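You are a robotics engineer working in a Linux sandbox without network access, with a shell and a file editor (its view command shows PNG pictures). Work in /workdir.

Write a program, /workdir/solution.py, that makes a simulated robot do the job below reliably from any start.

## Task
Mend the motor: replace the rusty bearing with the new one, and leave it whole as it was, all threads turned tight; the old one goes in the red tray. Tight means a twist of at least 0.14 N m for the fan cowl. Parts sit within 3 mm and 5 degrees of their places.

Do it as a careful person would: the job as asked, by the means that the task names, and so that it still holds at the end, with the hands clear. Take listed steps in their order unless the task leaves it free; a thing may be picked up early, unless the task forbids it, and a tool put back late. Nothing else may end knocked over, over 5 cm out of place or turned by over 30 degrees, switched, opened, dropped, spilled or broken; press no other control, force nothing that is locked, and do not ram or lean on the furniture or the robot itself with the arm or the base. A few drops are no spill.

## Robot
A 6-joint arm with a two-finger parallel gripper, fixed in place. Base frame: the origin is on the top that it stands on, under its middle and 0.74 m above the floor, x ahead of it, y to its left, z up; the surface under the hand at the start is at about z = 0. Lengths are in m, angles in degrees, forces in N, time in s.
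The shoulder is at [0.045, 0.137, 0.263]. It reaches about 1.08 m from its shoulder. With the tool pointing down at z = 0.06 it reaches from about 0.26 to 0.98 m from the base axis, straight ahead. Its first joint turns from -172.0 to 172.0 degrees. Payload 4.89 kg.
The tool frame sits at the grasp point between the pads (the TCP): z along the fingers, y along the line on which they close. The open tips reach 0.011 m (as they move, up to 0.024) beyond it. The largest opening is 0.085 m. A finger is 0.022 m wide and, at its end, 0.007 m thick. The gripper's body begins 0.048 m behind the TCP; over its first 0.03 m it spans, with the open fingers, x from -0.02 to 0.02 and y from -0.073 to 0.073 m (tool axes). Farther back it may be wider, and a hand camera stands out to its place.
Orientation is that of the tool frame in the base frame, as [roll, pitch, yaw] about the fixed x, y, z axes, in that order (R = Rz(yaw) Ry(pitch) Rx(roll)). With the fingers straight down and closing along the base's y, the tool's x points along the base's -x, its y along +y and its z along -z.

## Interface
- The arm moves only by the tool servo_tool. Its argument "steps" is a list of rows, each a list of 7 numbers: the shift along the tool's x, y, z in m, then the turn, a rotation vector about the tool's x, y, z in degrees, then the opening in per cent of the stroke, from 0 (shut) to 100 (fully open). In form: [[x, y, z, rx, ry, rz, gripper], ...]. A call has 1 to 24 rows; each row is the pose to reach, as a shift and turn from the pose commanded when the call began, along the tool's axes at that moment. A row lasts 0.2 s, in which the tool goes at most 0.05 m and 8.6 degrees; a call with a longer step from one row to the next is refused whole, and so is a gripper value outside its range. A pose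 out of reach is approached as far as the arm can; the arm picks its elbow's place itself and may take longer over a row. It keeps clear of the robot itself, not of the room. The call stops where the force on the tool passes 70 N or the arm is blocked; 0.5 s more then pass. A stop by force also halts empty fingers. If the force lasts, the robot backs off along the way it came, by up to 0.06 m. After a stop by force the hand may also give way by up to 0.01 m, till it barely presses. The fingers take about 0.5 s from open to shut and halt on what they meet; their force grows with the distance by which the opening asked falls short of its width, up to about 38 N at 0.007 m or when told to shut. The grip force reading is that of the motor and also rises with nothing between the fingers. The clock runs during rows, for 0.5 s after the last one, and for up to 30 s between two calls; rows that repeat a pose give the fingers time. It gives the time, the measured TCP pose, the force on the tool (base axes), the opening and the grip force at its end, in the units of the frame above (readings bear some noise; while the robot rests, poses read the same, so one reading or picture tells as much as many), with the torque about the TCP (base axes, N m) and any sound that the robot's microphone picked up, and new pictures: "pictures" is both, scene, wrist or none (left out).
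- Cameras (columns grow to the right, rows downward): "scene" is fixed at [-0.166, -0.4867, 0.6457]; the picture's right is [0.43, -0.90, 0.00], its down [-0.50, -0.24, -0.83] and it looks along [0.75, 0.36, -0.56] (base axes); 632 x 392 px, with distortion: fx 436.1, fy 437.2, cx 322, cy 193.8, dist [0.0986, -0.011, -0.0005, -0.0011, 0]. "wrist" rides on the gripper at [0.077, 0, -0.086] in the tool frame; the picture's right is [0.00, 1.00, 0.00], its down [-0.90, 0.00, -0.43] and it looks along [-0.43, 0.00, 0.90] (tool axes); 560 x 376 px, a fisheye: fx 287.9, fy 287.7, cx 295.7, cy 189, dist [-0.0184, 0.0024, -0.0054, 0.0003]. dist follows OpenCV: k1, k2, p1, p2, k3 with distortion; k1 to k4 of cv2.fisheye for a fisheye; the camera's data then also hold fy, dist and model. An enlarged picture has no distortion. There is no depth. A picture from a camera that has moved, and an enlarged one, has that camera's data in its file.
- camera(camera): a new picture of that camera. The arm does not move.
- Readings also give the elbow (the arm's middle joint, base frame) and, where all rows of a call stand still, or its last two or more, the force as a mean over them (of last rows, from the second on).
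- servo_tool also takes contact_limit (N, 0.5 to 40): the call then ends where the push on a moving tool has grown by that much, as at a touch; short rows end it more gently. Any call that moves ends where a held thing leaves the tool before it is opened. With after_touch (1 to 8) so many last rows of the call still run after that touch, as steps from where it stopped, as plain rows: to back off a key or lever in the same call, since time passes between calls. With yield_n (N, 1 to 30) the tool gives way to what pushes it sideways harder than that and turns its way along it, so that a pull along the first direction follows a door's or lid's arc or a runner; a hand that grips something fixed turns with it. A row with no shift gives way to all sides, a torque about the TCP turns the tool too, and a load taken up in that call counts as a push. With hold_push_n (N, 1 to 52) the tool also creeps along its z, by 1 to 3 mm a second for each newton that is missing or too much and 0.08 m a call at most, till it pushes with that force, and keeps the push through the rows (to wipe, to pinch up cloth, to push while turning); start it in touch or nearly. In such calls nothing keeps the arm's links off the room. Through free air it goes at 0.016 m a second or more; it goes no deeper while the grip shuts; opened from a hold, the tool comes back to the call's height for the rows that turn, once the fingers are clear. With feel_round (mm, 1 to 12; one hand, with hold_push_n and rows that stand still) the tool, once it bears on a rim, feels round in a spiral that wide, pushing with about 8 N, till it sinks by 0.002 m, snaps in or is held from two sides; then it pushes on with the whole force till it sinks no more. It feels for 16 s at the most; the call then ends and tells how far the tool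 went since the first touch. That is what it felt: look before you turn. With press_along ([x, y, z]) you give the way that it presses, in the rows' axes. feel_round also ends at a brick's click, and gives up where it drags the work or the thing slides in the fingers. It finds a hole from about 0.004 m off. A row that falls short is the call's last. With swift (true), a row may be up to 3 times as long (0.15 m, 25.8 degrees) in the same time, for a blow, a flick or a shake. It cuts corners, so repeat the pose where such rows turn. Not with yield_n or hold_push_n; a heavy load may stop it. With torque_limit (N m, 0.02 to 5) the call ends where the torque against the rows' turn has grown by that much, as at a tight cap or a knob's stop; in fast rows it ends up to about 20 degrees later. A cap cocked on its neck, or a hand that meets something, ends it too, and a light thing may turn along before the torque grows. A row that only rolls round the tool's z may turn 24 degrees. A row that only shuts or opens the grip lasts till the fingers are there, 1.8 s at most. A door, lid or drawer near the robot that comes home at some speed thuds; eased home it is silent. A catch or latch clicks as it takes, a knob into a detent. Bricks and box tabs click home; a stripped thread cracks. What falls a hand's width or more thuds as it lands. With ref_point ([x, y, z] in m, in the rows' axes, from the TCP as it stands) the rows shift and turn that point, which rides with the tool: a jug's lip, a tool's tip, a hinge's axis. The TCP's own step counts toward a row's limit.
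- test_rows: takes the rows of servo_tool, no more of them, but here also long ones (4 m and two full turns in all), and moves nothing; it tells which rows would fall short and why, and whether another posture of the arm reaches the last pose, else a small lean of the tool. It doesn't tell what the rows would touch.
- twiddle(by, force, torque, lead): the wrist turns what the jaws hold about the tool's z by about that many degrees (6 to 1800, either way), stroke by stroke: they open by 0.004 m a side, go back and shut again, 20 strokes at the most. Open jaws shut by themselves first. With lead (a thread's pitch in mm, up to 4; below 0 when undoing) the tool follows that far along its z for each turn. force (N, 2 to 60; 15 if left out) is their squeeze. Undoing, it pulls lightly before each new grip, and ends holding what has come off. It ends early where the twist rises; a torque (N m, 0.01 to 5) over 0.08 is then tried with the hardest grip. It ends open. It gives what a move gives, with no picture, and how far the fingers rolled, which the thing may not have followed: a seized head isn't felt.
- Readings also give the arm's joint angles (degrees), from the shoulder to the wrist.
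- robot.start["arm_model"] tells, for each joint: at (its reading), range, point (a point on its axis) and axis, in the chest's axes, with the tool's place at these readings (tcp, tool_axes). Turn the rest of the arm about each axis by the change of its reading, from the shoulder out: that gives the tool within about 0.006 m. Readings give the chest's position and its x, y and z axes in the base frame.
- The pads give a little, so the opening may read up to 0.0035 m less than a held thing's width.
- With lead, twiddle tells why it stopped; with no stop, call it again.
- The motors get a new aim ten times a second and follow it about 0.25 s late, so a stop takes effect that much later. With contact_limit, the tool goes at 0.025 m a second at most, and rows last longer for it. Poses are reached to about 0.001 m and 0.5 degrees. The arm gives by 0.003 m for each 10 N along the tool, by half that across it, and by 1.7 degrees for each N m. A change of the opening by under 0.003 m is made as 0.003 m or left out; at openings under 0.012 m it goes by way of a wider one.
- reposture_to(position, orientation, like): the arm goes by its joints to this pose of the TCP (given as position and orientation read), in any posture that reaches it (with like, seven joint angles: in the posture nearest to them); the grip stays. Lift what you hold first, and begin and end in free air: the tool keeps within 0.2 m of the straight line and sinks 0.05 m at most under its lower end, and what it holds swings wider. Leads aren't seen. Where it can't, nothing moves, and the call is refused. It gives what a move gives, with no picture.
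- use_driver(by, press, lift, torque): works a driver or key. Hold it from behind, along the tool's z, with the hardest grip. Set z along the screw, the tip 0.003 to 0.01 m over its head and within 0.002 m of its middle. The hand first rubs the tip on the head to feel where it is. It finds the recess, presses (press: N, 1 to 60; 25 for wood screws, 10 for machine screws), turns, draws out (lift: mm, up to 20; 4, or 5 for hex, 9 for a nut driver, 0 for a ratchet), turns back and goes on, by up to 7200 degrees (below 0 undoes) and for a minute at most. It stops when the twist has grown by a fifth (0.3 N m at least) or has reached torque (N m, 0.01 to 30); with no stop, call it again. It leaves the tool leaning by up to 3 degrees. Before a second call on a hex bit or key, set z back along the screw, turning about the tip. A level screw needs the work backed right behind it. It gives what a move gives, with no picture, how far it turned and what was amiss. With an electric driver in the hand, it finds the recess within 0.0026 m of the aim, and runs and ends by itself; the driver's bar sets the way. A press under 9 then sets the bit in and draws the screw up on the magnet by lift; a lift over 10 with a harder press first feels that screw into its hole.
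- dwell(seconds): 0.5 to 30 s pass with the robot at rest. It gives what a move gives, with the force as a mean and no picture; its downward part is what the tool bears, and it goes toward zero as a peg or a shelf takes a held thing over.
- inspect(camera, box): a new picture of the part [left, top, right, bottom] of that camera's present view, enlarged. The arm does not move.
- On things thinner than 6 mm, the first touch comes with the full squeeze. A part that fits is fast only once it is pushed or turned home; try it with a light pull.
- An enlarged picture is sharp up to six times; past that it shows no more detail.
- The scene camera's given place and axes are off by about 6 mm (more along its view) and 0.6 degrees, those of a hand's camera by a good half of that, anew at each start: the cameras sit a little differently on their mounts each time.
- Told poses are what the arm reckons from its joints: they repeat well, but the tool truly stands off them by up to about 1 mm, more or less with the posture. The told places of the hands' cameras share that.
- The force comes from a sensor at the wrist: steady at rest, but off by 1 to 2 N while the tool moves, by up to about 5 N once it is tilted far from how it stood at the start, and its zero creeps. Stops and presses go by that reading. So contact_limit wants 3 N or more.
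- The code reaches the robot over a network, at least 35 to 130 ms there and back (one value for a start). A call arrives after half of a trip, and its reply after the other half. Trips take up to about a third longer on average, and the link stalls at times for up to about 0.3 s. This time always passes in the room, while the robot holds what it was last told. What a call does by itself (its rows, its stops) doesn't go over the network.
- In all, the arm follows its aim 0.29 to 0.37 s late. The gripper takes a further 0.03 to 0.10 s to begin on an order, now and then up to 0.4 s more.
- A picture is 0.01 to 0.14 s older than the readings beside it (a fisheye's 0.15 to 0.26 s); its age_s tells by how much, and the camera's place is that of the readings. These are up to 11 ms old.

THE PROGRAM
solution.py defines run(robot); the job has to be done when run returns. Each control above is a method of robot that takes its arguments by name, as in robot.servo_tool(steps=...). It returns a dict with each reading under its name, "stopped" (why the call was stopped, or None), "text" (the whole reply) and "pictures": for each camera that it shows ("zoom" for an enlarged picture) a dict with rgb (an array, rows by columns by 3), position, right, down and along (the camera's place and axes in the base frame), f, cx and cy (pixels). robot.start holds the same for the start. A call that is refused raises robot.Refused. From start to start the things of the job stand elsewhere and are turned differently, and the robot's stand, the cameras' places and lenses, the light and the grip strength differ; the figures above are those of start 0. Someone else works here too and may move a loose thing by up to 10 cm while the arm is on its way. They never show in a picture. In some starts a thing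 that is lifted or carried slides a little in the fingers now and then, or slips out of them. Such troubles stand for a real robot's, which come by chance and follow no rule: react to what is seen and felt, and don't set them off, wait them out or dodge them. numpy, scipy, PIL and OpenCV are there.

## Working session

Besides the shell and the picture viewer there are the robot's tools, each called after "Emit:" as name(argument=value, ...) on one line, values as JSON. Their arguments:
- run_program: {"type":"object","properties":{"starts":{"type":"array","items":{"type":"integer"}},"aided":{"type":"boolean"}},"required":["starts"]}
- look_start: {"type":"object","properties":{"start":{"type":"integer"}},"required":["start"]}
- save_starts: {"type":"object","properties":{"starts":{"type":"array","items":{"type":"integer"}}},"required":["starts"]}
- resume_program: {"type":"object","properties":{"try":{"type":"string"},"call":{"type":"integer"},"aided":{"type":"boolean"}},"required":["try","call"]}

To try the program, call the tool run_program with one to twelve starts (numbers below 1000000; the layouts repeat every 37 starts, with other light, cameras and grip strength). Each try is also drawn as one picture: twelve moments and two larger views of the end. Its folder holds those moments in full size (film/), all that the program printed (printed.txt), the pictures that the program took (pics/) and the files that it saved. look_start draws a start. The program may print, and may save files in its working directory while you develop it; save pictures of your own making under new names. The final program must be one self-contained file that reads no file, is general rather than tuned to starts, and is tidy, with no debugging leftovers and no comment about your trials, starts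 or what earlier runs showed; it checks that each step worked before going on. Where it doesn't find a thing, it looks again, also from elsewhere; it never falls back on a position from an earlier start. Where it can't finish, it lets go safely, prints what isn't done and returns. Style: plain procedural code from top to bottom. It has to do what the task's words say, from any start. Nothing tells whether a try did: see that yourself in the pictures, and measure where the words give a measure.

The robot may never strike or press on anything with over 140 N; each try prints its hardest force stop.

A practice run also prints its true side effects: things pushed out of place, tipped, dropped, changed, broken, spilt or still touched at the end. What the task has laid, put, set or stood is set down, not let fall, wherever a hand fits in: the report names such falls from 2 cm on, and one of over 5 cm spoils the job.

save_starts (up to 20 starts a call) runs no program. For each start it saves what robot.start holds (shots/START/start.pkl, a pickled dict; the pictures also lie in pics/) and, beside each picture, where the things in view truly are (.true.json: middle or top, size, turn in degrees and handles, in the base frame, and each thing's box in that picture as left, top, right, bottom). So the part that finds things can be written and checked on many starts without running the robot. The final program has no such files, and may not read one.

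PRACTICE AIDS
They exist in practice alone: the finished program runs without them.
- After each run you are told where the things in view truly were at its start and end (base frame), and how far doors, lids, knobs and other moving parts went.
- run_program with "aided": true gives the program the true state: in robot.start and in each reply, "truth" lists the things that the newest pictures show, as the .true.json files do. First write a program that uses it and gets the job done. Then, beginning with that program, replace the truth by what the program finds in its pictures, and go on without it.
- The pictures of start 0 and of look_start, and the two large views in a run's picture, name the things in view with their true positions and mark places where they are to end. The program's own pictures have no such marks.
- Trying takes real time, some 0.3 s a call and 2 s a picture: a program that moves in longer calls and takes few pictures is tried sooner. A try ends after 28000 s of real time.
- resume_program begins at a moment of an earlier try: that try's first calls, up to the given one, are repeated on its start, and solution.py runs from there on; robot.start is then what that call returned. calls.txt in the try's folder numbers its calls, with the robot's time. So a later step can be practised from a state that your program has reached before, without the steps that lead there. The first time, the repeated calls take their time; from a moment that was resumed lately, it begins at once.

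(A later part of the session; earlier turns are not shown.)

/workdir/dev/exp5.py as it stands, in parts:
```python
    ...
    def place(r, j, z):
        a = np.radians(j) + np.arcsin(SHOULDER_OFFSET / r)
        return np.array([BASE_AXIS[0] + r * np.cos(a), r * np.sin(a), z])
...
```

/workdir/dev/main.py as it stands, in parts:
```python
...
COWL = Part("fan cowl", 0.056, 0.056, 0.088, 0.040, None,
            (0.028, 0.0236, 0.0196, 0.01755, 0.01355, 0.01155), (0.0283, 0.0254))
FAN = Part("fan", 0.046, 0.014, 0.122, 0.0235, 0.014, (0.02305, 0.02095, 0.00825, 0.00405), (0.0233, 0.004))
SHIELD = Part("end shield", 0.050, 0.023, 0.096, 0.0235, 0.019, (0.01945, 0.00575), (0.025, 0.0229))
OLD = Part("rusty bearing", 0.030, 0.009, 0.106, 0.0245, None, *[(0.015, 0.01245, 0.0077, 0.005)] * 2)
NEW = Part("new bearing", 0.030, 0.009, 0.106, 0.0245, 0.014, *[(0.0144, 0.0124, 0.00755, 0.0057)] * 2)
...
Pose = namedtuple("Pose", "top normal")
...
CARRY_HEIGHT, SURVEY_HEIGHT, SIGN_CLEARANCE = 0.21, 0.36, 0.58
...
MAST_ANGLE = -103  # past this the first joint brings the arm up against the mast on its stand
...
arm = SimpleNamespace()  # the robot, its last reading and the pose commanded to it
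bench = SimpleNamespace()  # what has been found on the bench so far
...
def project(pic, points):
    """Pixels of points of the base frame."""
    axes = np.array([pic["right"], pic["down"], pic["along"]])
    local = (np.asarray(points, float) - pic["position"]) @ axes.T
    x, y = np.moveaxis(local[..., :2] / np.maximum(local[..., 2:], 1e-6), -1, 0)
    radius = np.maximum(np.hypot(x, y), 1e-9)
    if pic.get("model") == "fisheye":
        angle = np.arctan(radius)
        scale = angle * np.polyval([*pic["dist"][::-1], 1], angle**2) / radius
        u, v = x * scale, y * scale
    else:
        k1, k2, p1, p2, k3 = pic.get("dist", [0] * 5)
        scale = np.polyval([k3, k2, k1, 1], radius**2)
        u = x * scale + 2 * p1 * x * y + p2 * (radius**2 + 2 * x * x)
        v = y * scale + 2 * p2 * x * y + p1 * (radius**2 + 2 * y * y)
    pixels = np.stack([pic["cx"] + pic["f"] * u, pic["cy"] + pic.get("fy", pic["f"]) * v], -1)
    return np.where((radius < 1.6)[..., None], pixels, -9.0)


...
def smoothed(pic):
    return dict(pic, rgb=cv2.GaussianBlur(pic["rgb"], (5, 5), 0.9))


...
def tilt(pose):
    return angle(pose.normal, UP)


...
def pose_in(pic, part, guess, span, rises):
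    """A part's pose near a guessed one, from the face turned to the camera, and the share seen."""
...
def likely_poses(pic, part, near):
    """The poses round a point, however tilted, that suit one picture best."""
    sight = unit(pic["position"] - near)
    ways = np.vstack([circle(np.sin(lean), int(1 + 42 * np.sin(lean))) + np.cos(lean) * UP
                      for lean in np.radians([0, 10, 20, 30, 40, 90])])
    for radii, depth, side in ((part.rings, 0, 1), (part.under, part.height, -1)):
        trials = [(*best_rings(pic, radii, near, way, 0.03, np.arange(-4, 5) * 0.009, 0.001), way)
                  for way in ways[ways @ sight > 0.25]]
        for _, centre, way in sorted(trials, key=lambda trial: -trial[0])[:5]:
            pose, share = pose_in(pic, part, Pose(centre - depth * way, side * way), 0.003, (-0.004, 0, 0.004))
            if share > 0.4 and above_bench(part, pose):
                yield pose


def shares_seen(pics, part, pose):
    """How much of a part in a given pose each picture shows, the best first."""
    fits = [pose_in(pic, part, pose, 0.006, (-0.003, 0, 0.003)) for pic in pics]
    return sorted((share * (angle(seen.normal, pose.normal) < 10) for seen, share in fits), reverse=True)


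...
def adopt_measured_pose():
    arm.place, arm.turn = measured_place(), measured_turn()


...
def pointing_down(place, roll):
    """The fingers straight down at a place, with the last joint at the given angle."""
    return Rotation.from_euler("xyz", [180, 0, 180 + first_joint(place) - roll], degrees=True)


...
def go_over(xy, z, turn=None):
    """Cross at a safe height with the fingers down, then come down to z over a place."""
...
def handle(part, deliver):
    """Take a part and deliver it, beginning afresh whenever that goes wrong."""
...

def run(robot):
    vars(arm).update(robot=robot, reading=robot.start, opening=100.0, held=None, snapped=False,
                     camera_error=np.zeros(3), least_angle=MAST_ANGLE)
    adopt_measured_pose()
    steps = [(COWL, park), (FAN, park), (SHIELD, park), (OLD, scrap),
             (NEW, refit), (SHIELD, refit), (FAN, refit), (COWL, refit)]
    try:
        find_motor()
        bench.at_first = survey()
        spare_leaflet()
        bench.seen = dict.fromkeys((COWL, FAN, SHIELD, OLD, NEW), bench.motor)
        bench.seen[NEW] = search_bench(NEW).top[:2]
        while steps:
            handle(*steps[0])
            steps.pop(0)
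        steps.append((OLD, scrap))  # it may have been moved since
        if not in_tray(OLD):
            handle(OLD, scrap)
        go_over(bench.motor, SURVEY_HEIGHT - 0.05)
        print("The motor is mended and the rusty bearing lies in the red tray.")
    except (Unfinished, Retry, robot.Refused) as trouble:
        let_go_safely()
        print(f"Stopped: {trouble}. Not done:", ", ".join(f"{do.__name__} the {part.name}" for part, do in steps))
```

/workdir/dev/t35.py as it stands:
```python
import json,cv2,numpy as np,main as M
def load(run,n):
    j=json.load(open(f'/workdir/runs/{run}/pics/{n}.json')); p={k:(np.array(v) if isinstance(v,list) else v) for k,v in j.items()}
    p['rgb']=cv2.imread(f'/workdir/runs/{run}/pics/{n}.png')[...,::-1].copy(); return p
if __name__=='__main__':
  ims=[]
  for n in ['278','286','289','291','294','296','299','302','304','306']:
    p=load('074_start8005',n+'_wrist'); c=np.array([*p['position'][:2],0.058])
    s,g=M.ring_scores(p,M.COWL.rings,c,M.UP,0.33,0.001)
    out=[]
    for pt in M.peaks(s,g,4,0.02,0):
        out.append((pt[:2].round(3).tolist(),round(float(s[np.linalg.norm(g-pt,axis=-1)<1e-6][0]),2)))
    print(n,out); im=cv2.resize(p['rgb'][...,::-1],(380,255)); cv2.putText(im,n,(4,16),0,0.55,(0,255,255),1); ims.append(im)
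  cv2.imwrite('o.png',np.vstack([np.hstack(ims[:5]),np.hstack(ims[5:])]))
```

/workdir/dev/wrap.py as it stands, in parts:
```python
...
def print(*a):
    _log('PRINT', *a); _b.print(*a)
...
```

View /workdir/runs/085_start8050/film.png

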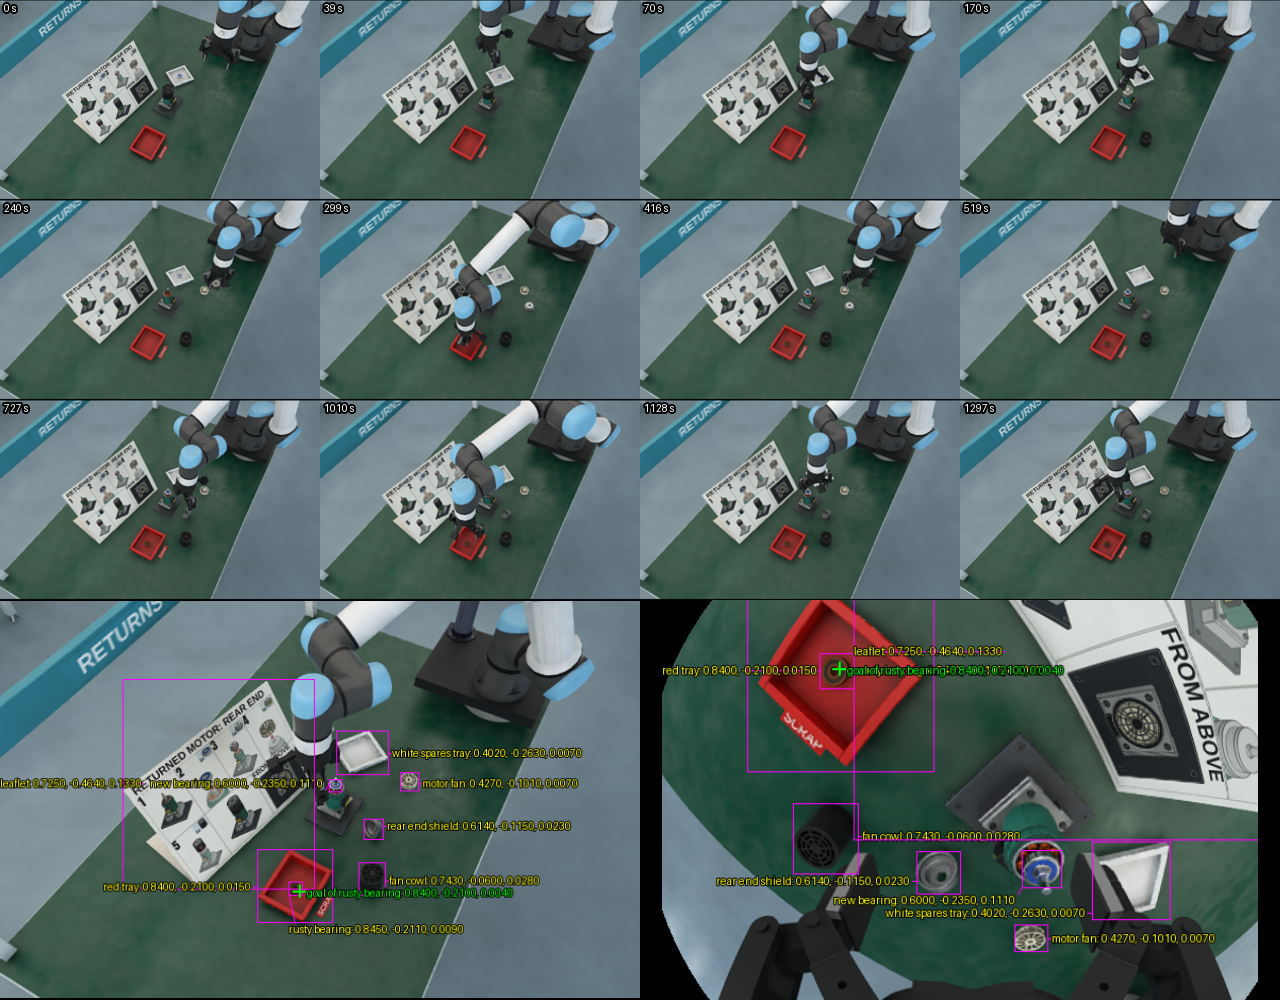

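```bash
cd /workdir/dev && cat > t42.py <<'E'
import numpy as np, cv2, glob, main as M
from t35 import load
run='085_start8050'
ns=sorted(f.split('/')[-1][:-4] for f in glob.glob(f'../runs/{run}/pics/*_zoom.png'))
ns=[n for n in ns if int(n[:3])>=321]
ims=[]
for n in ns[:40]:
    p=load(run,n); im=cv2.resize(p['rgb'][...,::-1],(160,160)); cv2.putText(im,n[:3],(4,16),0,0.55,(0,255,255),1); ims.append(im)
cv2.imwrite('o.png',np.vstack([np.hstack(ims[i:i+8]) for i in range(0,40,8)]))
E
python t42.py
```

```text
(no output)
```

View /workdir/dev/o.png

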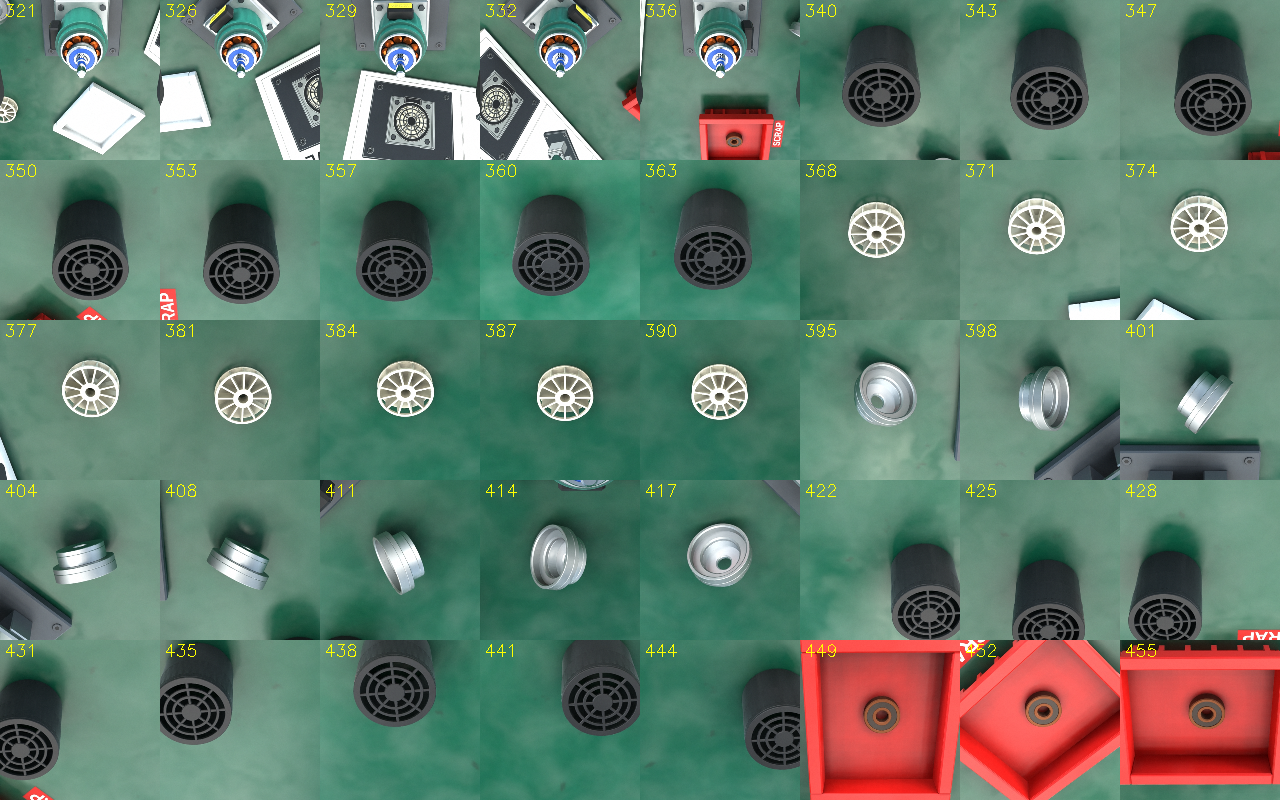

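```bash
cd /workdir/dev && cat > t43.py <<'E'
import numpy as np, cv2, glob, time, inspect, main as M
from t35 import load
np.set_printoptions(suppress=True,precision=3)
run='085_start8050'
pics=[load(run,f'{n}_zoom') for n in (395,398,401,404,408,411,414,417)]
point=np.array([0.612,-0.113,0.025])
src=inspect.getsource(M.likely_poses)
for leans in ('[0, 10, 20, 30, 40, 90]','[0, 10, 20, 30, 40, 50, 60, 70, 80, 90]','[0, 10, 20, 30, 40, 60, 90]'):
    exec(src.replace('[0, 10, 20, 30, 40, 90]',leans),M.__dict__)
    t=time.time(); poses=[]
    for p in pics:
        k=list(M.likely_poses(p,M.SHIELD,point)); poses+=k
        print('  ',[(round(M.tilt(q))) for q in k])
    rated=[(M.shares_seen(pics,M.SHIELD,q)+[0],q) for q in poses]
    sh,q=max(rated,key=lambda t:sum(t[0]),default=([0,0],None))
    print(leans,np.array(sh),q and (q.top,q.normal,M.tilt(q),q.top-0.0115*q.normal),round(time.time()-t,1))
E
python t43.py; ls *.py | tr '\n' ' '
```

```text
   [27]
   []
   []
   [11, 12]
   [17, 16, 4, 24, 14]
   []
   [141]
   [18, 11, 11, 12, 163, 153]
[0, 10, 20, 30, 40, 90] [0.542 0.521 0.514 0.    0.    0.    0.    0.    0.   ] (array([ 0.61 , -0.109,  0.006]), array([-0.327,  0.322, -0.889]), np.float64(152.68930584300165), array([ 0.614, -0.112,  0.016])) 59.4
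   [27, 112, 111]
   [52, 52, 112, 119]
   []
   [11, 12]
   [61, 59, 55, 51, 17]
   []
   [121, 111, 129]
   [18, 11, 69, 11, 12, 163, 153]
[0, 10, 20, 30, 40, 50, 60, 70, 80, 90] [0.972 0.66  0.556 0.521 0.396 0.    0.    0.    0.   ] (array([ 0.605, -0.108,  0.023]), array([-0.815,  0.436, -0.381]), np.float64(112.37517327239578), array([ 0.615, -0.113,  0.027])) 108.5
   [27]
   [57, 119, 119]
   []
   [11, 12]
   [61, 59, 55, 17, 16]
   []
   [121, 141]
   [18, 11, 11, 12, 163, 153]
[0, 10, 20, 30, 40, 60, 90] [0.542 0.521 0.438 0.431 0.375 0.    0.    0.    0.   ] (array([ 0.606, -0.104,  0.027]), array([-0.808,  0.341, -0.481]), np.float64(118.75877247308954), array([ 0.615, -0.108,  0.032])) 73.2
aided.py clear.py data.py e1.py e2.py e3.py e4.py e5.py e6.py e7.py e8.py exp1.py exp3.py exp4.py exp5.py exp6.py exp7.py lib.py main.py main_v1.py main_v10.py main_v11.py main_v12.py main_v2.py main_v3.py main_v4.py main_v5.py main_v6.py main_v7.py main_v8.py main_v9.py mkres.py mont.py ortho0.py pk.py sign.py t1.py t10.py t11.py t12.py t13.py t14.py t15.py t16.py t17.py t18.py t19.py t2.py t20.py t21.py t22.py t23.py t24.py t25.py t26.py t27.py t27b.py t28.py t29.py t3.py t30.py t31.py t31b.py t32.py t33.py t34.py t35.py t36.py t37.py t38.py t4.py t40.py t41.py t42.py t43.py t5.py t6.py t7.py t8.py t9.py vision.py wrap.py 
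```

```bash
cd /workdir/dev && grep -l "likely_poses" t*.py e*.py; grep -c "examine \[" ../runs/*/log.txt 2>/dev/null | grep -v ":0"; grep -h "examine \[" ../runs/*/log.txt | cut -c1-220 | grep -v "(0, None)" | awk '{print}' | head -60
```

```text
t15.py
t43.py
t8.py
../runs/018_start0/log.txt:1
../runs/018_start1/log.txt:1
../runs/019_start10/log.txt:6
../runs/019_start2/log.txt:3
../runs/019_start4/log.txt:8
../runs/019_start5/log.txt:9
../runs/019_start8/log.txt:14
../runs/019_start9/log.txt:3
../runs/034_start10/log.txt:10
../runs/034_start16/log.txt:11
../runs/034_start17/log.txt:9
../runs/034_start19/log.txt:11
../runs/034_start2/log.txt:15
../runs/045_start124/log.txt:4
../runs/046_start121/log.txt:3
../runs/047_start150/log.txt:2
../runs/047_start152/log.txt:3
../runs/047_start157/log.txt:3
../runs/073_start124/log.txt:3
       examine ['fan cowl', array([ 0.5551, -0.3197,  0.025 ])] -> Pose(top=array([ 0.571 , -0.3019,  0.0268]), normal=array([-0.5402, -0.8415,  0.0004]))
       examine ['fan cowl', array([ 0.5801, -0.4297,  0.025 ])] -> Pose(top=array([ 0.5971, -0.4212,  0.0278]), normal=array([-0.6813, -0.732 , -0.0046]))
       examine ['fan cowl', array([ 0.6004, -0.164 ,  0.138 ])] -> (np.int64(0), Pose(top=array([ 0.5889, -0.1523,  0.0586]), normal=array([ 0.004 ,  0.0018, -1.    ])))
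       examine ['fan cowl', array([ 0.7054, -0.302 ,  0.025 ])] -> (np.float64(0.7916666666666666), Pose(top=array([ 0.7019, -0.301 ,  0.0019]), normal=array([-0.0661,  0.0534, -0.9964])))
       examine ['fan cowl', array([ 0.6004, -0.164 ,  0.138 ])] -> (np.int64(0), Pose(top=array([ 0.5889, -0.1522,  0.0584]), normal=array([ 0.0057,  0.0005, -1.    ])))
       examine ['fan cowl', array([ 0.5974, -0.29  ,  0.025 ])] -> (np.float64(0.8078703703703703), Pose(top=array([ 0.6149, -0.2727,  0.0266]), normal=array([0.6885, 0.7252, 0.0064])))
       examine ['fan cowl', array([ 0.6004, -0.164 ,  0.138 ])] -> (np.int64(0), Pose(top=array([ 0.5888, -0.1523,  0.0584]), normal=array([ 0.0016, -0.0006, -1.    ])))
       examine ['fan cowl', array([ 0.6844, -0.368 ,  0.025 ])] -> (np.float64(0.7638888888888888), Pose(top=array([ 0.7013, -0.3483,  0.0267]), normal=array([ 0.6378,  0.7702, -0.0024])))
       examine ['end shield', array([ 0.6012, -0.3007,  0.025 ])] -> (np.float64(0.9097222222222222), Pose(top=array([ 0.6058, -0.2935,  0.0091]), normal=array([ 0.1256,  0.2969, -0.9466])))
       examine ['fan cowl', array([ 0.5692, -0.7208,  0.025 ])] -> (np.float64(0.7083333333333334), Pose(top=array([ 0.592 , -0.7489,  0.0276]), normal=array([ 0.6014, -0.7989,  0.0094])))
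       examine ['fan cowl', array([ 0.6112, -0.7508,  0.025 ])] -> (np.float64(0.4652777777777778), Pose(top=array([ 0.6245, -0.7819,  0.04  ]), normal=array([ 0.5745, -0.8182, -0.0223])))
       examine ['fan cowl', array([ 0.3142, -0.5678,  0.025 ])] -> (np.int64(0), Pose(top=array([ 0.2901, -0.5921,  0.0037]), normal=array([ 0.0214, -0.0272, -0.9994])))
       examine ['fan cowl', array([ 0.5182, -0.7208,  0.025 ])] -> (np.float64(0.5208333333333334), Pose(top=array([ 0.5954, -0.7456,  0.0327]), normal=array([ 0.6894, -0.7238,  0.0288])))
       examine ['fan cowl', array([ 0.5722, -0.6698,  0.025 ])] -> (np.float64(0.7430555555555556), Pose(top=array([ 0.5908, -0.7482,  0.0315]), normal=array([ 0.5956, -0.8032,  0.014 ])))
       examine ['fan', array([ 0.5003, -0.2149,  0.138 ])] -> (np.float64(0.5694444444444444), Pose(top=array([ 0.5005, -0.2074,  0.089 ]), normal=array([ 0.1125, -0.1596, -0.9808])))
       examine ['fan', array([ 0.3593, -0.3829,  0.025 ])] -> (np.float64(0.4097222222222222), Pose(top=array([ 0.357 , -0.3856,  0.0575]), normal=array([-0.1317,  0.5217,  0.8429])))
       examine ['fan', array([ 0.5123, -0.3439,  0.025 ])] -> (np.float64(0.9722222222222222), Pose(top=array([ 0.5129, -0.3471, -0.0015]), normal=array([ 0.0167, -0.0224, -0.9996])))
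       examine ['fan', array([ 0.5003, -0.2149,  0.138 ])] -> (np.float64(0.5416666666666666), Pose(top=array([ 0.499 , -0.2061,  0.0894]), normal=array([ 0.0354, -0.101 , -0.9943])))
       examine ['fan', array([ 0.3593, -0.3829,  0.025 ])] -> (np.float64(0.4166666666666667), Pose(top=array([ 0.3566, -0.3897,  0.0581]), normal=array([ 0.1808, -0.5249,  0.8318])))
       examine ['fan', array([ 0.5033, -0.3979,  0.025 ])] -> (np.float64(0.9791666666666666), Pose(top=array([ 0.505 , -0.4031, -0.0021]), normal=array([-0.0019, -0.0275, -0.9996])))
       examine ['fan', array([ 0.5003, -0.2149,  0.138 ])] -> (np.float64(0.5625), Pose(top=array([ 0.5009, -0.2051,  0.0876]), normal=array([ 0.1291, -0.0666, -0.9894])))
       examine ['fan', array([ 0.3593, -0.3829,  0.025 ])] -> (np.float64(0.40625), Pose(top=array([ 0.3538, -0.3882,  0.0592]), normal=array([-0.5442, -0.142 ,  0.8269])))
       examine ['fan', array([ 0.5033, -0.3919,  0.025 ])] -> (np.float64(0.9791666666666666), Pose(top=array([ 0.5055, -0.4008, -0.0022]), normal=array([ 0.0177, -0.0239, -0.9996])))
       examine ['fan cowl', array([ 0.4511, -0.2143,  0.138 ])] -> (np.int64(0), Pose(top=array([ 0.4503, -0.1991,  0.0584]), normal=array([-0.0083, -0.0133, -0.9999])))
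       examine ['fan cowl', array([ 0.2861, -0.3553,  0.025 ])] -> (np.float64(0.7314814814814815), Pose(top=array([ 0.2511, -0.3496,  0.0274]), normal=array([-0.9194,  0.3934, -0.0019])))
       examine ['fan cowl', array([ 0.4511, -0.2143,  0.138 ])] -> (np.int64(0), Pose(top=array([ 0.4509, -0.1991,  0.0585]), normal=array([ 0.0055, -0.0117, -0.9999])))
       examine ['fan cowl', array([ 0.4751, -0.3283,  0.025 ])] -> (np.float64(0.7430555555555556), Pose(top=array([ 0.489 , -0.3102,  0.0257]), normal=array([0.5025, 0.8645, 0.0065])))
       examine ['fan cowl', array([ 0.3731, -0.3553,  0.025 ])] -> (np.float64(0.7361111111111112), Pose(top=array([ 0.3885, -0.343 ,  0.0272]), normal=array([ 0.7255,  0.6882, -0.002 ])))
       examine ['fan cowl', array([ 0.5171, -0.3433,  0.025 ])] -> (np.float64(0.7708333333333334), Pose(top=array([ 0.525 , -0.3196,  0.0266]), normal=array([0.2279, 0.9737, 0.0021])))
       examine ['fan cowl', array([ 0.4151, -0.3493,  0.025 ])] -> (np.float64(0.7407407407407407), Pose(top=array([ 0.4294, -0.3345,  0.0287]), normal=array([ 0.7003,  0.7139, -0.0041])))
       examine ['fan cowl', array([ 0.4511, -0.2143,  0.138 ])] -> (np.int64(0), Pose(top=array([ 0.4505, -0.1987,  0.058 ]), normal=array([-0.004 , -0.0148, -0.9999])))
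       examine ['fan cowl', array([ 0.5471, -0.3343,  0.025 ])] -> (np.float64(0.7430555555555556), Pose(top=array([ 0.5545, -0.3113,  0.0258]), normal=array([0.1956, 0.9807, 0.0045])))
       examine ['fan cowl', array([ 0.4511, -0.2143,  0.138 ])] -> (np.int64(0), Pose(top=array([ 0.4505, -0.1987,  0.0582]), normal=array([-0.0041, -0.0121, -0.9999])))
       examine ['fan cowl', array([ 0.4421, -0.3433,  0.025 ])] -> (np.float64(0.7222222222222222), Pose(top=array([ 0.4598, -0.332 ,  0.0267]), normal=array([ 0.7414,  0.6711, -0.0005])))
       examine ['fan', array([ 0.5995, -0.164 ,  0.138 ])] -> (np.float64(0.5277777777777778), Pose(top=array([ 0.6006, -0.157 ,  0.0922]), normal=array([-0.063 , -0.1263, -0.99  ])))
       examine ['fan', array([ 0.7645, -0.314 ,  0.025 ])] -> (np.float64(0.4756944444444444), Pose(top=array([ 0.7707, -0.3117,  0.0586]), normal=array([0.167 , 0.6105, 0.7743])))
       examine ['fan', array([ 0.4735, -0.332 ,  0.025 ])] -> (np.float64(0.9583333333333334), Pose(top=array([ 0.4696, -0.3373, -0.0021]), normal=array([-0.0315,  0.0063, -0.9995])))
       examine ['fan cowl', array([ 0.5944, -0.3739,  0.025 ])] -> (np.float64(0.75), Pose(top=array([ 0.5996, -0.369 , -0.0049]), normal=array([ 0.0237,  0.0289, -0.9993])))
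       examine ['fan cowl', array([ 0.8224, -0.2779,  0.025 ])] -> (np.float64(0.7222222222222222), Pose(top=array([ 0.8116, -0.2721,  0.0014]), normal=array([-0.1117,  0.0587, -0.992 ])))
       examine ['fan cowl', array([ 0.5014, -0.3019,  0.025 ])] -> (np.float64(0.8055555555555556), Pose(top=array([ 0.5186, -0.2926,  0.0277]), normal=array([ 0.8614,  0.5079, -0.0091])))
       examine ['fan cowl', array([ 0.6004, -0.1639,  0.138 ])] -> (np.int64(0), Pose(top=array([ 0.5888, -0.152 ,  0.0584]), normal=array([ 0.0023,  0.0015, -1.    ])))
       examine ['fan cowl', array([ 0.6004, -0.1639,  0.138 ])] -> (np.int64(0), Pose(top=array([ 0.5887, -0.1518,  0.0581]), normal=array([ 0.0042,  0.002 , -1.    ])))
       examine ['fan cowl', array([ 0.6004, -0.1639,  0.138 ])] -> (np.int64(0), Pose(top=array([ 0.5889, -0.1519,  0.0583]), normal=array([ 0.0048,  0.0024, -1.    ])))
       examine ['fan cowl', array([ 0.4926, -0.2994,  0.025 ])] -> (np.int64(0), Pose(top=array([ 0.4915, -0.3815,  0.0324]), normal=array([-0.3823, -0.924 , -0.0087])))
       examine ['fan', array([ 0.5496, -0.1648,  0.138 ])] -> (np.float64(0.5972222222222222), Pose(top=array([ 0.5484, -0.1575,  0.091 ]), normal=array([ 0.0696, -0.1105, -0.9914])))
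       examine ['fan', array([ 0.6936, -0.3508,  0.025 ])] -> (np.float64(0.4618055555555556), Pose(top=array([ 0.6902, -0.352 ,  0.0581]), normal=array([-0.2867,  0.4224,  0.8599])))
       examine ['fan', array([ 0.4086, -0.3748,  0.025 ])] -> (np.float64(0.9652777777777778), Pose(top=array([ 0.4067, -0.3817, -0.0016]), normal=array([ 0.0009, -0.0305, -0.9995])))
       examine ['fan', array([ 0.5496, -0.1648,  0.138 ])] -> (np.float64(0.5763888888888888), Pose(top=array([ 0.5479, -0.1577,  0.0918]), normal=array([ 0.0423, -0.1223, -0.9916])))
       examine ['fan', array([ 0.6966, -0.3538,  0.025 ])] -> (np.float64(0.3854166666666667), Pose(top=array([ 0.694 , -0.3575,  0.0598]), normal=array([ 0.0884, -0.5369,  0.839 ])))
       examine ['fan', array([ 0.4866, -0.3748,  0.025 ])] -> (np.float64(0.9722222222222222), Pose(top=array([ 0.4853, -0.3799, -0.0013]), normal=array([-0.0201, -0.0219, -0.9996])))
       examine ['fan', array([ 0.5496, -0.1648,  0.138 ])] -> (np.float64(0.5138888888888888), Pose(top=array([ 0.5506, -0.1546,  0.0873]), normal=array([-0.0701, -0.0796, -0.9944])))
       examine ['fan', array([ 0.6876, -0.3508,  0.025 ])] -> (np.float64(0.4513888888888889), Pose(top=array([ 0.6921, -0.3499,  0.0575]), normal=array([0.1342, 0.554 , 0.8216])))
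       examine ['fan', array([ 0.6246, -0.3658,  0.025 ])] -> (np.float64(0.9722222222222222), Pose(top=array([ 0.6188, -0.3758, -0.0019]), normal=array([ 0.0312,  0.0073, -0.9995])))
       examine ['end shield', array([ 0.5515, -0.101 ,  0.025 ])] -> (np.int64(0), Pose(top=array([ 0.5584, -0.0622,  0.0227]), normal=array([ 0.8723, -0.4881, -0.0279])))
       examine ['end shield', array([ 0.6475, -0.098 ,  0.025 ])] -> (np.int64(0), Pose(top=array([ 0.6588, -0.0544,  0.0359]), normal=array([-0.8747, -0.4842, -0.0212])))
       examine ['end shield', array([ 0.5155, -0.227 ,  0.025 ])] -> (np.int64(0), Pose(top=array([ 0.5342, -0.268 ,  0.0438]), normal=array([-0.6204,  0.7803,  0.0782])))
       examine ['end shield', array([ 0.5892, -0.2528,  0.025 ])] -> (np.float64(0.9097222222222222), Pose(top=array([ 0.608 , -0.2564,  0.0068]), normal=array([ 0.2874, -0.2337, -0.9288])))
       examine ['end shield', array([ 0.6642, -0.3068,  0.025 ])] -> (np.int64(0), Pose(top=array([ 0.6518, -0.3124,  0.0778]), normal=array([ 0.0119, -0.0214,  0.9997])))
       examine ['end shield', array([ 0.5412, -0.2498,  0.025 ])] -> (np.int64(0), Pose(top=array([ 0.5501, -0.269 ,  0.0795]), normal=array([-0.0474,  0.0137,  0.9988])))
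       examine ['fan cowl', array([ 0.6168, -0.4398,  0.025 ])] -> (np.float64(0.7083333333333334), Pose(top=array([ 0.6423, -0.4466,  0.0267]), normal=array([ 0.9939, -0.1099, -0.002 ])))
```

```bash
cd /workdir/dev && cat > t44.py <<'E'
import numpy as np, re, glob, pickle, os, sys, inspect, time, cv2, main as M
from scipy.spatial.transform import Rotation as R
from multiprocessing import Pool
cv2.setNumThreads(1)
np.set_printoptions(suppress=True,precision=2)
P={p.name:p for p in (M.COWL,M.FAN,M.SHIELD,M.OLD,M.NEW)}
def cases():
    out=[]
    for f in sorted(glob.glob('../runs/0[3-7]*/log.txt')):
        ns=[]
        for l in open(f):
            m=re.match(r'(\d+) \S*examine>close_up inspect',l)
            if m: ns.append(int(m[1]))
            m=re.match(r"\s+examine \['(.*?)', array\(\[(.*?)\]\)\] -> \((.*?), (.*)",l)
            if m:
                sh=float(re.sub(r'np\.\w+\(|\)','',m[3])); pt=np.array([float(x) for x in m[2].split(',')])
                fs=[f'{os.path.dirname(f)}/{n:03d}.pkl' for n in ns]
                if fs and all(map(os.path.exists,fs)): out.append((m[1],pt,sh,fs))
                ns=[]
    return out
src=inspect.getsource(M.likely_poses)
def work(c):
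    name,pt,sh,fs=c; part=P[name]; pics=[]
    for f in fs:
        p=pickle.load(open(f,'rb')); p['position']=np.array(p['position'])+R.from_euler('xyz',p['ori'],degrees=True).apply(p['err']); pics.append(p)
    res=[]
    for leans in ('[0, 10, 20, 30, 40, 90]','range(0, 91, 10)'):
        exec(src.replace('[0, 10, 20, 30, 40, 90]',leans),M.__dict__)
        poses=[q for p in pics for q in M.likely_poses(p,part,pt)]
        s,q=max([(M.shares_seen(pics,part,q)+[0],q) for q in poses],key=lambda t:sum(t[0]),default=([0,0],None))
        res.append(f'{s[1]:.2f} '+(f'tilt {M.tilt(q):.0f} z {q.top[2]:.3f}' if q else '-'))
    print(fs[0][8:],name,pt,f'was {sh:.2f} |',' | '.join(res),flush=True)
if __name__=='__main__':
    cs=cases()
    if len(sys.argv)<2:
        for i,c in enumerate(cs): print(i,c[3][0][8:],c[0],c[1],round(c[2],2),len(c[3]))
    else:
        with Pool(2) as p: p.map(work,[cs[int(i)] for i in sys.argv[1:]],1)
E
python t44.py
```

```text
0 034_start10/092.pkl fan cowl [ 0.6  -0.16  0.14] 0.0 5
1 034_start10/105.pkl fan cowl [ 0.59 -0.37  0.03] 0.75 8
2 034_start10/193.pkl fan cowl [ 0.6  -0.16  0.14] 0.0 5
3 034_start10/206.pkl fan cowl [ 0.82 -0.28  0.03] 0.72 8
4 034_start10/301.pkl fan cowl [ 0.6  -0.16  0.14] 0.0 5
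5 034_start10/313.pkl fan cowl [ 0.5  -0.3   0.03] 0.81 8
6 034_start10/391.pkl fan cowl [ 0.6  -0.16  0.14] 0.0 5
7 034_start10/403.pkl fan cowl [ 0.6  -0.16  0.14] 0.0 8
8 034_start10/463.pkl fan cowl [ 0.6  -0.16  0.14] 0.0 8
9 034_start10/523.pkl fan cowl [ 0.6  -0.16  0.14] 0.0 8
10 034_start16/082.pkl fan cowl [ 0.55 -0.28  0.14] 0.0 5
11 034_start16/093.pkl fan cowl [ 0.65 -0.22  0.03] 0.0 6
12 034_start16/107.pkl fan cowl [ 0.6  -0.23  0.03] 0.0 5
13 034_start16/117.pkl fan cowl [ 0.49 -0.3   0.03] 0.0 4
14 034_start16/126.pkl fan cowl [ 0.59 -0.33  0.03] 0.0 3
15 034_start16/132.pkl fan cowl [ 0.7  -0.22  0.03] 0.0 6
16 034_start16/147.pkl fan cowl [ 0.55 -0.23  0.03] 0.0 6
17 034_start16/160.pkl fan cowl [ 0.67 -0.17  0.03] 0.0 8
18 034_start16/177.pkl fan cowl [ 0.24 -0.36  0.03] 0.0 3
19 034_start16/185.pkl fan cowl [ 0.94 -0.29  0.03] 0.0 4
20 034_start16/194.pkl fan cowl [0.33 0.11 0.03] 0.0 8
21 034_start17/143.pkl fan [ 0.55 -0.16  0.14] 0.6 5
22 034_start17/155.pkl fan [ 0.69 -0.35  0.03] 0.46 8
23 034_start17/172.pkl fan [ 0.41 -0.37  0.03] 0.97 8
24 034_start17/262.pkl fan [ 0.55 -0.16  0.14] 0.58 5
25 034_start17/274.pkl fan [ 0.7  -0.35  0.03] 0.39 8
26 034_start17/291.pkl fan [ 0.49 -0.37  0.03] 0.97 8
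27 034_start17/423.pkl fan [ 0.55 -0.16  0.14] 0.51 5
28 034_start17/435.pkl fan [ 0.69 -0.35  0.03] 0.45 8
29 034_start17/452.pkl fan [ 0.62 -0.37  0.03] 0.97 8
30 034_start19/169.pkl end shield [ 0.6  -0.07  0.14] 0.0 5
31 034_start19/182.pkl end shield [ 0.47 -0.24  0.03] 0.0 8
32 034_start19/199.pkl end shield [ 0.56 -0.29  0.03] 0.0 8
33 034_start19/216.pkl end shield [ 0.43 -0.28  0.03] 0.0 8
34 034_start19/233.pkl end shield [ 0.84 -0.02  0.03] 0.0 4
35 034_start19/243.pkl end shield [ 0.89 -0.01  0.03] 0.0 4
36 034_start19/253.pkl end shield [ 0.55 -0.1   0.03] 0.0 5
37 034_start19/265.pkl end shield [ 0.65 -0.1   0.03] 0.0 5
38 034_start19/277.pkl end shield [ 0.52 -0.23  0.03] 0.0 8
39 034_start19/294.pkl end shield [ 0.78 -0.46  0.03] 0.0 8
40 034_start19/311.pkl end shield [ 0.9  -0.06  0.03] 0.0 5
41 034_start2/181.pkl end shield [ 0.55 -0.11  0.14] 0.0 5
42 034_start2/193.pkl end shield [ 0.41 -0.3   0.03] 0.0 8
43 034_start2/210.pkl end shield [ 0.75 -0.21  0.03] 0.0 8
44 034_start2/227.pkl end shield [ 0.59 -0.25  0.03] 0.91 8
45 034_start2/400.pkl end shield [ 0.55 -0.11  0.14] 0.0 5
46 034_start2/414.pkl end shield [ 0.41 -0.3   0.03] 0.0 8
47 034_start2/431.pkl end shield [ 0.75 -0.21  0.03] 0.0 8
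48 034_start2/448.pkl end shield [ 0.37 -0.34  0.03] 0.0 8
49 034_start2/467.pkl end shield [ 0.64 -0.21  0.03] 0.0 8
50 034_start2/485.pkl end shield [ 0.66 -0.31  0.03] 0.0 8
51 034_start2/502.pkl end shield [ 0.54 -0.25  0.03] 0.0 8
52 034_start2/519.pkl end shield [ 0.61 -0.27  0.03] 0.0 8
53 034_start2/536.pkl end shield [ 0.44 -0.26  0.03] 0.0 8
54 034_start2/553.pkl end shield [ 0.62 -0.33  0.03] 0.0 8
55 034_start2/570.pkl end shield [ 0.55 -0.05  0.03] 0.0 3
56 045_start124/391.pkl fan cowl [ 0.5  -0.21  0.14] 0.0 5
57 045_start124/408.pkl fan cowl [ 0.62 -0.44  0.03] 0.71 8
58 045_start124/434.pkl fan cowl [ 0.69 -0.3   0.03] 0.0 8
59 045_start124/460.pkl fan cowl [ 0.65 -0.48  0.03] 0.73 8
60 046_start121/163.pkl end shield [ 0.6  -0.17  0.14] 0.0 5
61 046_start121/181.pkl end shield [ 0.75 -0.34  0.03] 0.0 8
62 046_start121/206.pkl end shield [ 0.56 -0.44  0.03] 0.94 8
63 047_start150/111.pkl fan cowl [ 0.55 -0.11  0.14] 0.0 5
64 047_start150/129.pkl fan cowl [ 0.54 -0.37  0.03] 0.73 8
65 047_start152/283.pkl fan [ 0.27 -0.6   0.14] 0.48 5
66 047_start152/301.pkl fan [ 0.46 -0.71  0.03] 0.42 8
67 047_start152/326.pkl fan [ 0.48 -0.47  0.03] 0.97 8
68 047_start157/132.pkl fan [ 0.6  -0.17  0.14] 0.56 5
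69 047_start157/150.pkl fan [ 0.45 -0.35  0.03] 0.45 8
70 047_start157/176.pkl fan [ 0.58 -0.39  0.03] 0.97 8
71 073_start124/292.pkl fan [ 0.5  -0.21  0.14] 0.59 5
72 073_start124/309.pkl fan [ 0.37 -0.39  0.03] 0.41 8
73 073_start124/334.pkl fan [ 0.58 -0.39  0.03] 0.98 8
```

```bash
cd /workdir/dev && export OMP_NUM_THREADS=1 OPENBLAS_NUM_THREADS=1; python t44.py 44 62 50 52 54 49 32 42 43 61 41 1 3 5 57 64 0 23 67 21 22 71 72 > t44.out 2>&1; cat t44.out
```

```text
Still running in the background as job /tmp/bash_jobs.1000/87c4e61ab90f (pid 23621).
```

```bash
cat /workdir/dev/t44.out
```

```text
034_start2/227.pkl end shield [ 0.59 -0.25  0.03] was 0.91 | 0.88 tilt 159 z 0.005 | 0.88 tilt 159 z 0.005
046_start121/206.pkl end shield [ 0.56 -0.44  0.03] was 0.94 | 0.93 tilt 179 z 0.002 | 0.93 tilt 179 z 0.002
034_start2/485.pkl end shield [ 0.66 -0.31  0.03] was 0.00 | 0.00 tilt 7 z 0.068 | 0.00 -
034_start2/519.pkl end shield [ 0.61 -0.27  0.03] was 0.00 | 0.00 - | 0.00 -
034_start2/553.pkl end shield [ 0.62 -0.33  0.03] was 0.00 | 0.00 - | 0.00 tilt 74 z 0.052
034_start2/467.pkl end shield [ 0.64 -0.21  0.03] was 0.00 | 0.00 tilt 5 z 0.081 | 0.00 tilt 5 z 0.081
034_start19/199.pkl end shield [ 0.56 -0.29  0.03] was 0.00 | 0.00 - | 0.00 -
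034_start2/193.pkl end shield [ 0.41 -0.3   0.03] was 0.00 | 0.00 - | 0.00 -
034_start2/210.pkl end shield [ 0.75 -0.21  0.03] was 0.00 | 0.00 - | 0.00 -
046_start121/181.pkl end shield [ 0.75 -0.34  0.03] was 0.00 | 0.00 - | 0.00 -
034_start2/181.pkl end shield [ 0.55 -0.11  0.14] was 0.00 | 0.00 - | 0.00 -
034_start10/105.pkl fan cowl [ 0.59 -0.37  0.03] was 0.75 | 0.82 tilt 179 z -0.002 | 0.82 tilt 179 z -0.002
034_start10/206.pkl fan cowl [ 0.82 -0.28  0.03] was 0.72 | 0.85 tilt 179 z -0.001 | 0.85 tilt 179 z -0.001
034_start10/313.pkl fan cowl [ 0.5  -0.3   0.03] was 0.81 | 0.74 tilt 91 z 0.028 | 0.74 tilt 91 z 0.028
```

```bash
tail -n +15 /workdir/dev/t44.out; cat /tmp/bash_jobs.1000/87c4e61ab90f/rc
```

```text
045_start124/408.pkl fan cowl [ 0.62 -0.44  0.03] was 0.71 | 0.70 tilt 90 z 0.027 | 0.70 tilt 90 z 0.027
047_start150/129.pkl fan cowl [ 0.54 -0.37  0.03] was 0.73 | 0.69 tilt 90 z 0.026 | 0.69 tilt 90 z 0.026
034_start10/092.pkl fan cowl [ 0.6  -0.16  0.14] was 0.00 | 0.00 - | 0.00 -
034_start17/172.pkl fan [ 0.41 -0.37  0.03] was 0.97 | 0.97 tilt 178 z -0.002 | 0.97 tilt 178 z -0.002
047_start152/326.pkl fan [ 0.48 -0.47  0.03] was 0.97 | 0.97 tilt 179 z -0.002 | 0.97 tilt 179 z -0.003
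034_start17/143.pkl fan [ 0.55 -0.16  0.14] was 0.60 | 0.58 tilt 172 z 0.092 | 0.47 tilt 162 z 0.105
034_start17/155.pkl fan [ 0.69 -0.35  0.03] was 0.46 | 0.44 tilt 22 z 0.057 | 0.44 tilt 22 z 0.057
073_start124/292.pkl fan [ 0.5  -0.21  0.14] was 0.59 | 0.58 tilt 178 z 0.086 | 0.53 tilt 174 z 0.088
073_start124/309.pkl fan [ 0.37 -0.39  0.03] was 0.41 | 0.41 tilt 35 z 0.059 | 0.41 tilt 35 z 0.059
0
```

```bash
cd /workdir/dev && python - <<'E'
s=open('main.py').read()
a='for lean in np.radians([0, 10, 20, 30, 40, 90])])'
assert s.count(a)==1
open('main.py','w').write(s.replace(a,'for lean in np.radians(range(0, 91, 10))])'))
E
cp main.py main_v13.py; grep -n "camera\|inspect" ../runs/085_start8050/calls.txt | sed -n 36,56p | tr '\n' ';'; echo; sed -n 205,232p ../runs/085_start8050/calls.txt | tr '\n' ';'
cat > mkres.py <<'E'
import numpy as np, pickle, zlib, base64, main as M
from t35 import load
run='085_start8050'; g=np.array([0.6,-0.235])
B,T=[],[]
for n,roll in (('011',120),('013',0),('016',-120)):
    pose,sh=M.pose_in(load(run,n+'_zoom'),M.COWL,M.Pose(np.array([*g,M.COWL_TOP]),M.UP),0.016,(-0.008,-0.004,0,0.004,0.008))
    B.append(np.hstack([-M.pointing_down(g,roll).as_matrix(),np.eye(3)[:,:2]])); T.append(pose.top-M.COWL_TOP*M.UP)
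B,T=np.vstack(B),np.concatenate(T); a=np.linalg.lstsq(B,T,rcond=None)[0]; print(a,np.abs(B@a-T).max())
pics=[]
for n,roll in (('018',-120),('021',0),('023',120)):
    p=load(run,n+'_wrist'); p['position']=p['position']+M.pointing_down(g,roll).apply(a[:3]); pics.append(M.smoothed(p))
blob=base64.b64encode(zlib.compress(pickle.dumps((pics,a[:3],a[3:]))))
src=open('main.py').read()+'''

def run(robot):
    robot.start["pictures"] = robot.camera(camera="wrist")["pictures"]
    vars(arm).update(robot=robot, reading=robot.start, opening=100.0, held=None, snapped=False,
                     camera_error=np.zeros(3), least_angle=MAST_ANGLE)
    adopt_measured_pose()
    bench.along = np.array([-1.0, 0]); bench.front = np.array([0, 1.0])
    bench.tray = np.array([0.84, -0.21])
    import base64, pickle, zlib
    bench.at_first, arm.camera_error, bench.motor = pickle.loads(zlib.decompress(base64.b64decode(BLOB)))
    bench.seen = dict.fromkeys((COWL, FAN, SHIELD, OLD, NEW), bench.motor)
    bench.seen[OLD] = bench.tray; bench.seen[COWL] = np.array([0.743, -0.06]); bench.seen[FAN] = np.array([0.427, -0.101]); bench.seen[SHIELD] = arm.place[:2]
    for step in [(SHIELD, refit), (FAN, refit), (COWL, refit)]:
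        handle(*step)
        print(step[0].name, "done")
    go_over(bench.motor, SURVEY_HEIGHT - 0.05)
    raise RuntimeError("experiment")


BLOB = '''+repr(blob)+'\n'
open('res_solution.py','w').write(src)
E
python mkres.py
```

```text
174:174 399.1 s inspect;175:175 399.3 s inspect;176:176 399.4 s inspect;178:178 401.0 s camera;179:179 401.2 s inspect;180:180 401.4 s inspect;183:183 409.4 s inspect;189:189 426.7 s inspect;198:198 442.7 s inspect;200:200 444.2 s camera;201:201 444.5 s inspect;202:202 444.6 s inspect;206:206 457.4 s inspect;210:210 466.7 s camera;211:211 466.9 s inspect;212:212 467.1 s inspect;213:213 467.2 s inspect;217:217 480.1 s inspect;221:221 489.4 s camera;222:222 489.7 s inspect;223:223 489.8 s inspect;
205 457.3 s servo_tool;206 457.4 s inspect;207 460.1 s servo_tool;208 465.2 s servo_tool;209 466.6 s servo_tool;210 466.7 s camera;211 466.9 s inspect;212 467.1 s inspect;213 467.2 s inspect;214 472.5 s servo_tool;215 473.9 s servo_tool;216 480.0 s servo_tool;217 480.1 s inspect;218 482.7 s servo_tool;219 487.9 s servo_tool;220 489.3 s servo_tool;221 489.4 s camera;222 489.7 s inspect;223 489.8 s inspect;224 490.0 s inspect;225 495.2 s servo_tool;226 495.3 s camera;227 495.6 s inspect;228 495.8 s inspect;229 495.9 s inspect;230 500.4 s servo_tool;231 500.4 s camera;232 500.7 s inspect;[ 5.01274349e-03  4.40961766e-04 -4.54775420e-03  6.00274488e-01
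 -2.34674349e-01] 0.00026884926549844597
```

```bash
cd /workdir && sed -n 183,200p runs/085_start8050/calls.txt | tr '\n' ';'; cp dev/res_solution.py solution.py
```

```text
183 409.4 s inspect;184 411.1 s servo_tool;185 413.6 s servo_tool;186 416.2 s servo_tool;187 423.1 s servo_tool;188 426.6 s servo_tool;189 426.7 s inspect;190 428.5 s servo_tool;191 431.7 s servo_tool;192 434.5 s servo_tool;193 435.9 s servo_tool;194 437.5 s servo_tool;195 439.3 s servo_tool;196 440.6 s servo_tool;197 442.6 s servo_tool;198 442.7 s inspect;199 444.1 s servo_tool;200 444.2 s camera;
```

Emit:
resume_program(try="085_start8050", call=195)

```text
start 8050: the program crashed; ended at 2655 s after 606 calls; force stops 0; side effects: rm shield on the floor; picture: runs/086_start8050/film.png
truly, at the start (base frame, m): new bearing middle [0.402, -0.263, 0.009], turned 145.0 degrees; motor fan middle [0.6, -0.235, 0.129], turned -180.0 degrees; fan cowl middle [0.6, -0.235, 0.116], turned -180.0 degrees; red tray top [0.84, -0.21, 0.004], turned -180.0 degrees
truly, at the end (base frame, m): new bearing middle [0.6, -0.235, 0.111], turned 144.0 degrees; motor fan middle [0.427, -0.101, 0.007], turned -180.0 degrees; fan cowl middle [0.743, -0.06, 0.028], turned 5.0 degrees; rusty bearing middle [0.845, -0.211, 0.009], turned -179.0 degrees; red tray top [0.84, -0.21, 0.004], turned -180.0 degrees; red tray middle [0.84, -0.21, 0.015], turned -180.0 degrees; leaflet middle [0.725, -0.464, 0.133], turned 168.0 degrees
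end shield: it slipped out of the fingers
end shield: it slipped out of the fingers
end shield: it is not between the fingers
end shield: it had to be stood up first
end shield: it slipped out of the fingers
Traceback (most recent call last):
  File "solution.py", line 1066, in run
    handle(*step)
    ~~~~~~^^^^^^^
  File "solution.py", line 1005, in handle
    take(part)
    ~~~~^^^^^^
  File "solution.py", line 873, in take
    pose = by_motor and look_on_motor(part) or search_bench(part)
                                               ~~~~~~~~~~~~^^^^^^
  File "solution.py", line 601, in search_bench
    raise Unfinished(f"the {part.name} is nowhere to be seen")
<run_path>.Unfinished: the end shield is nowhere to be seen
```

```bash
cd /workdir && cp dev/main.py solution.py; ls runs | tail -1
```

```text
086_start8050
```

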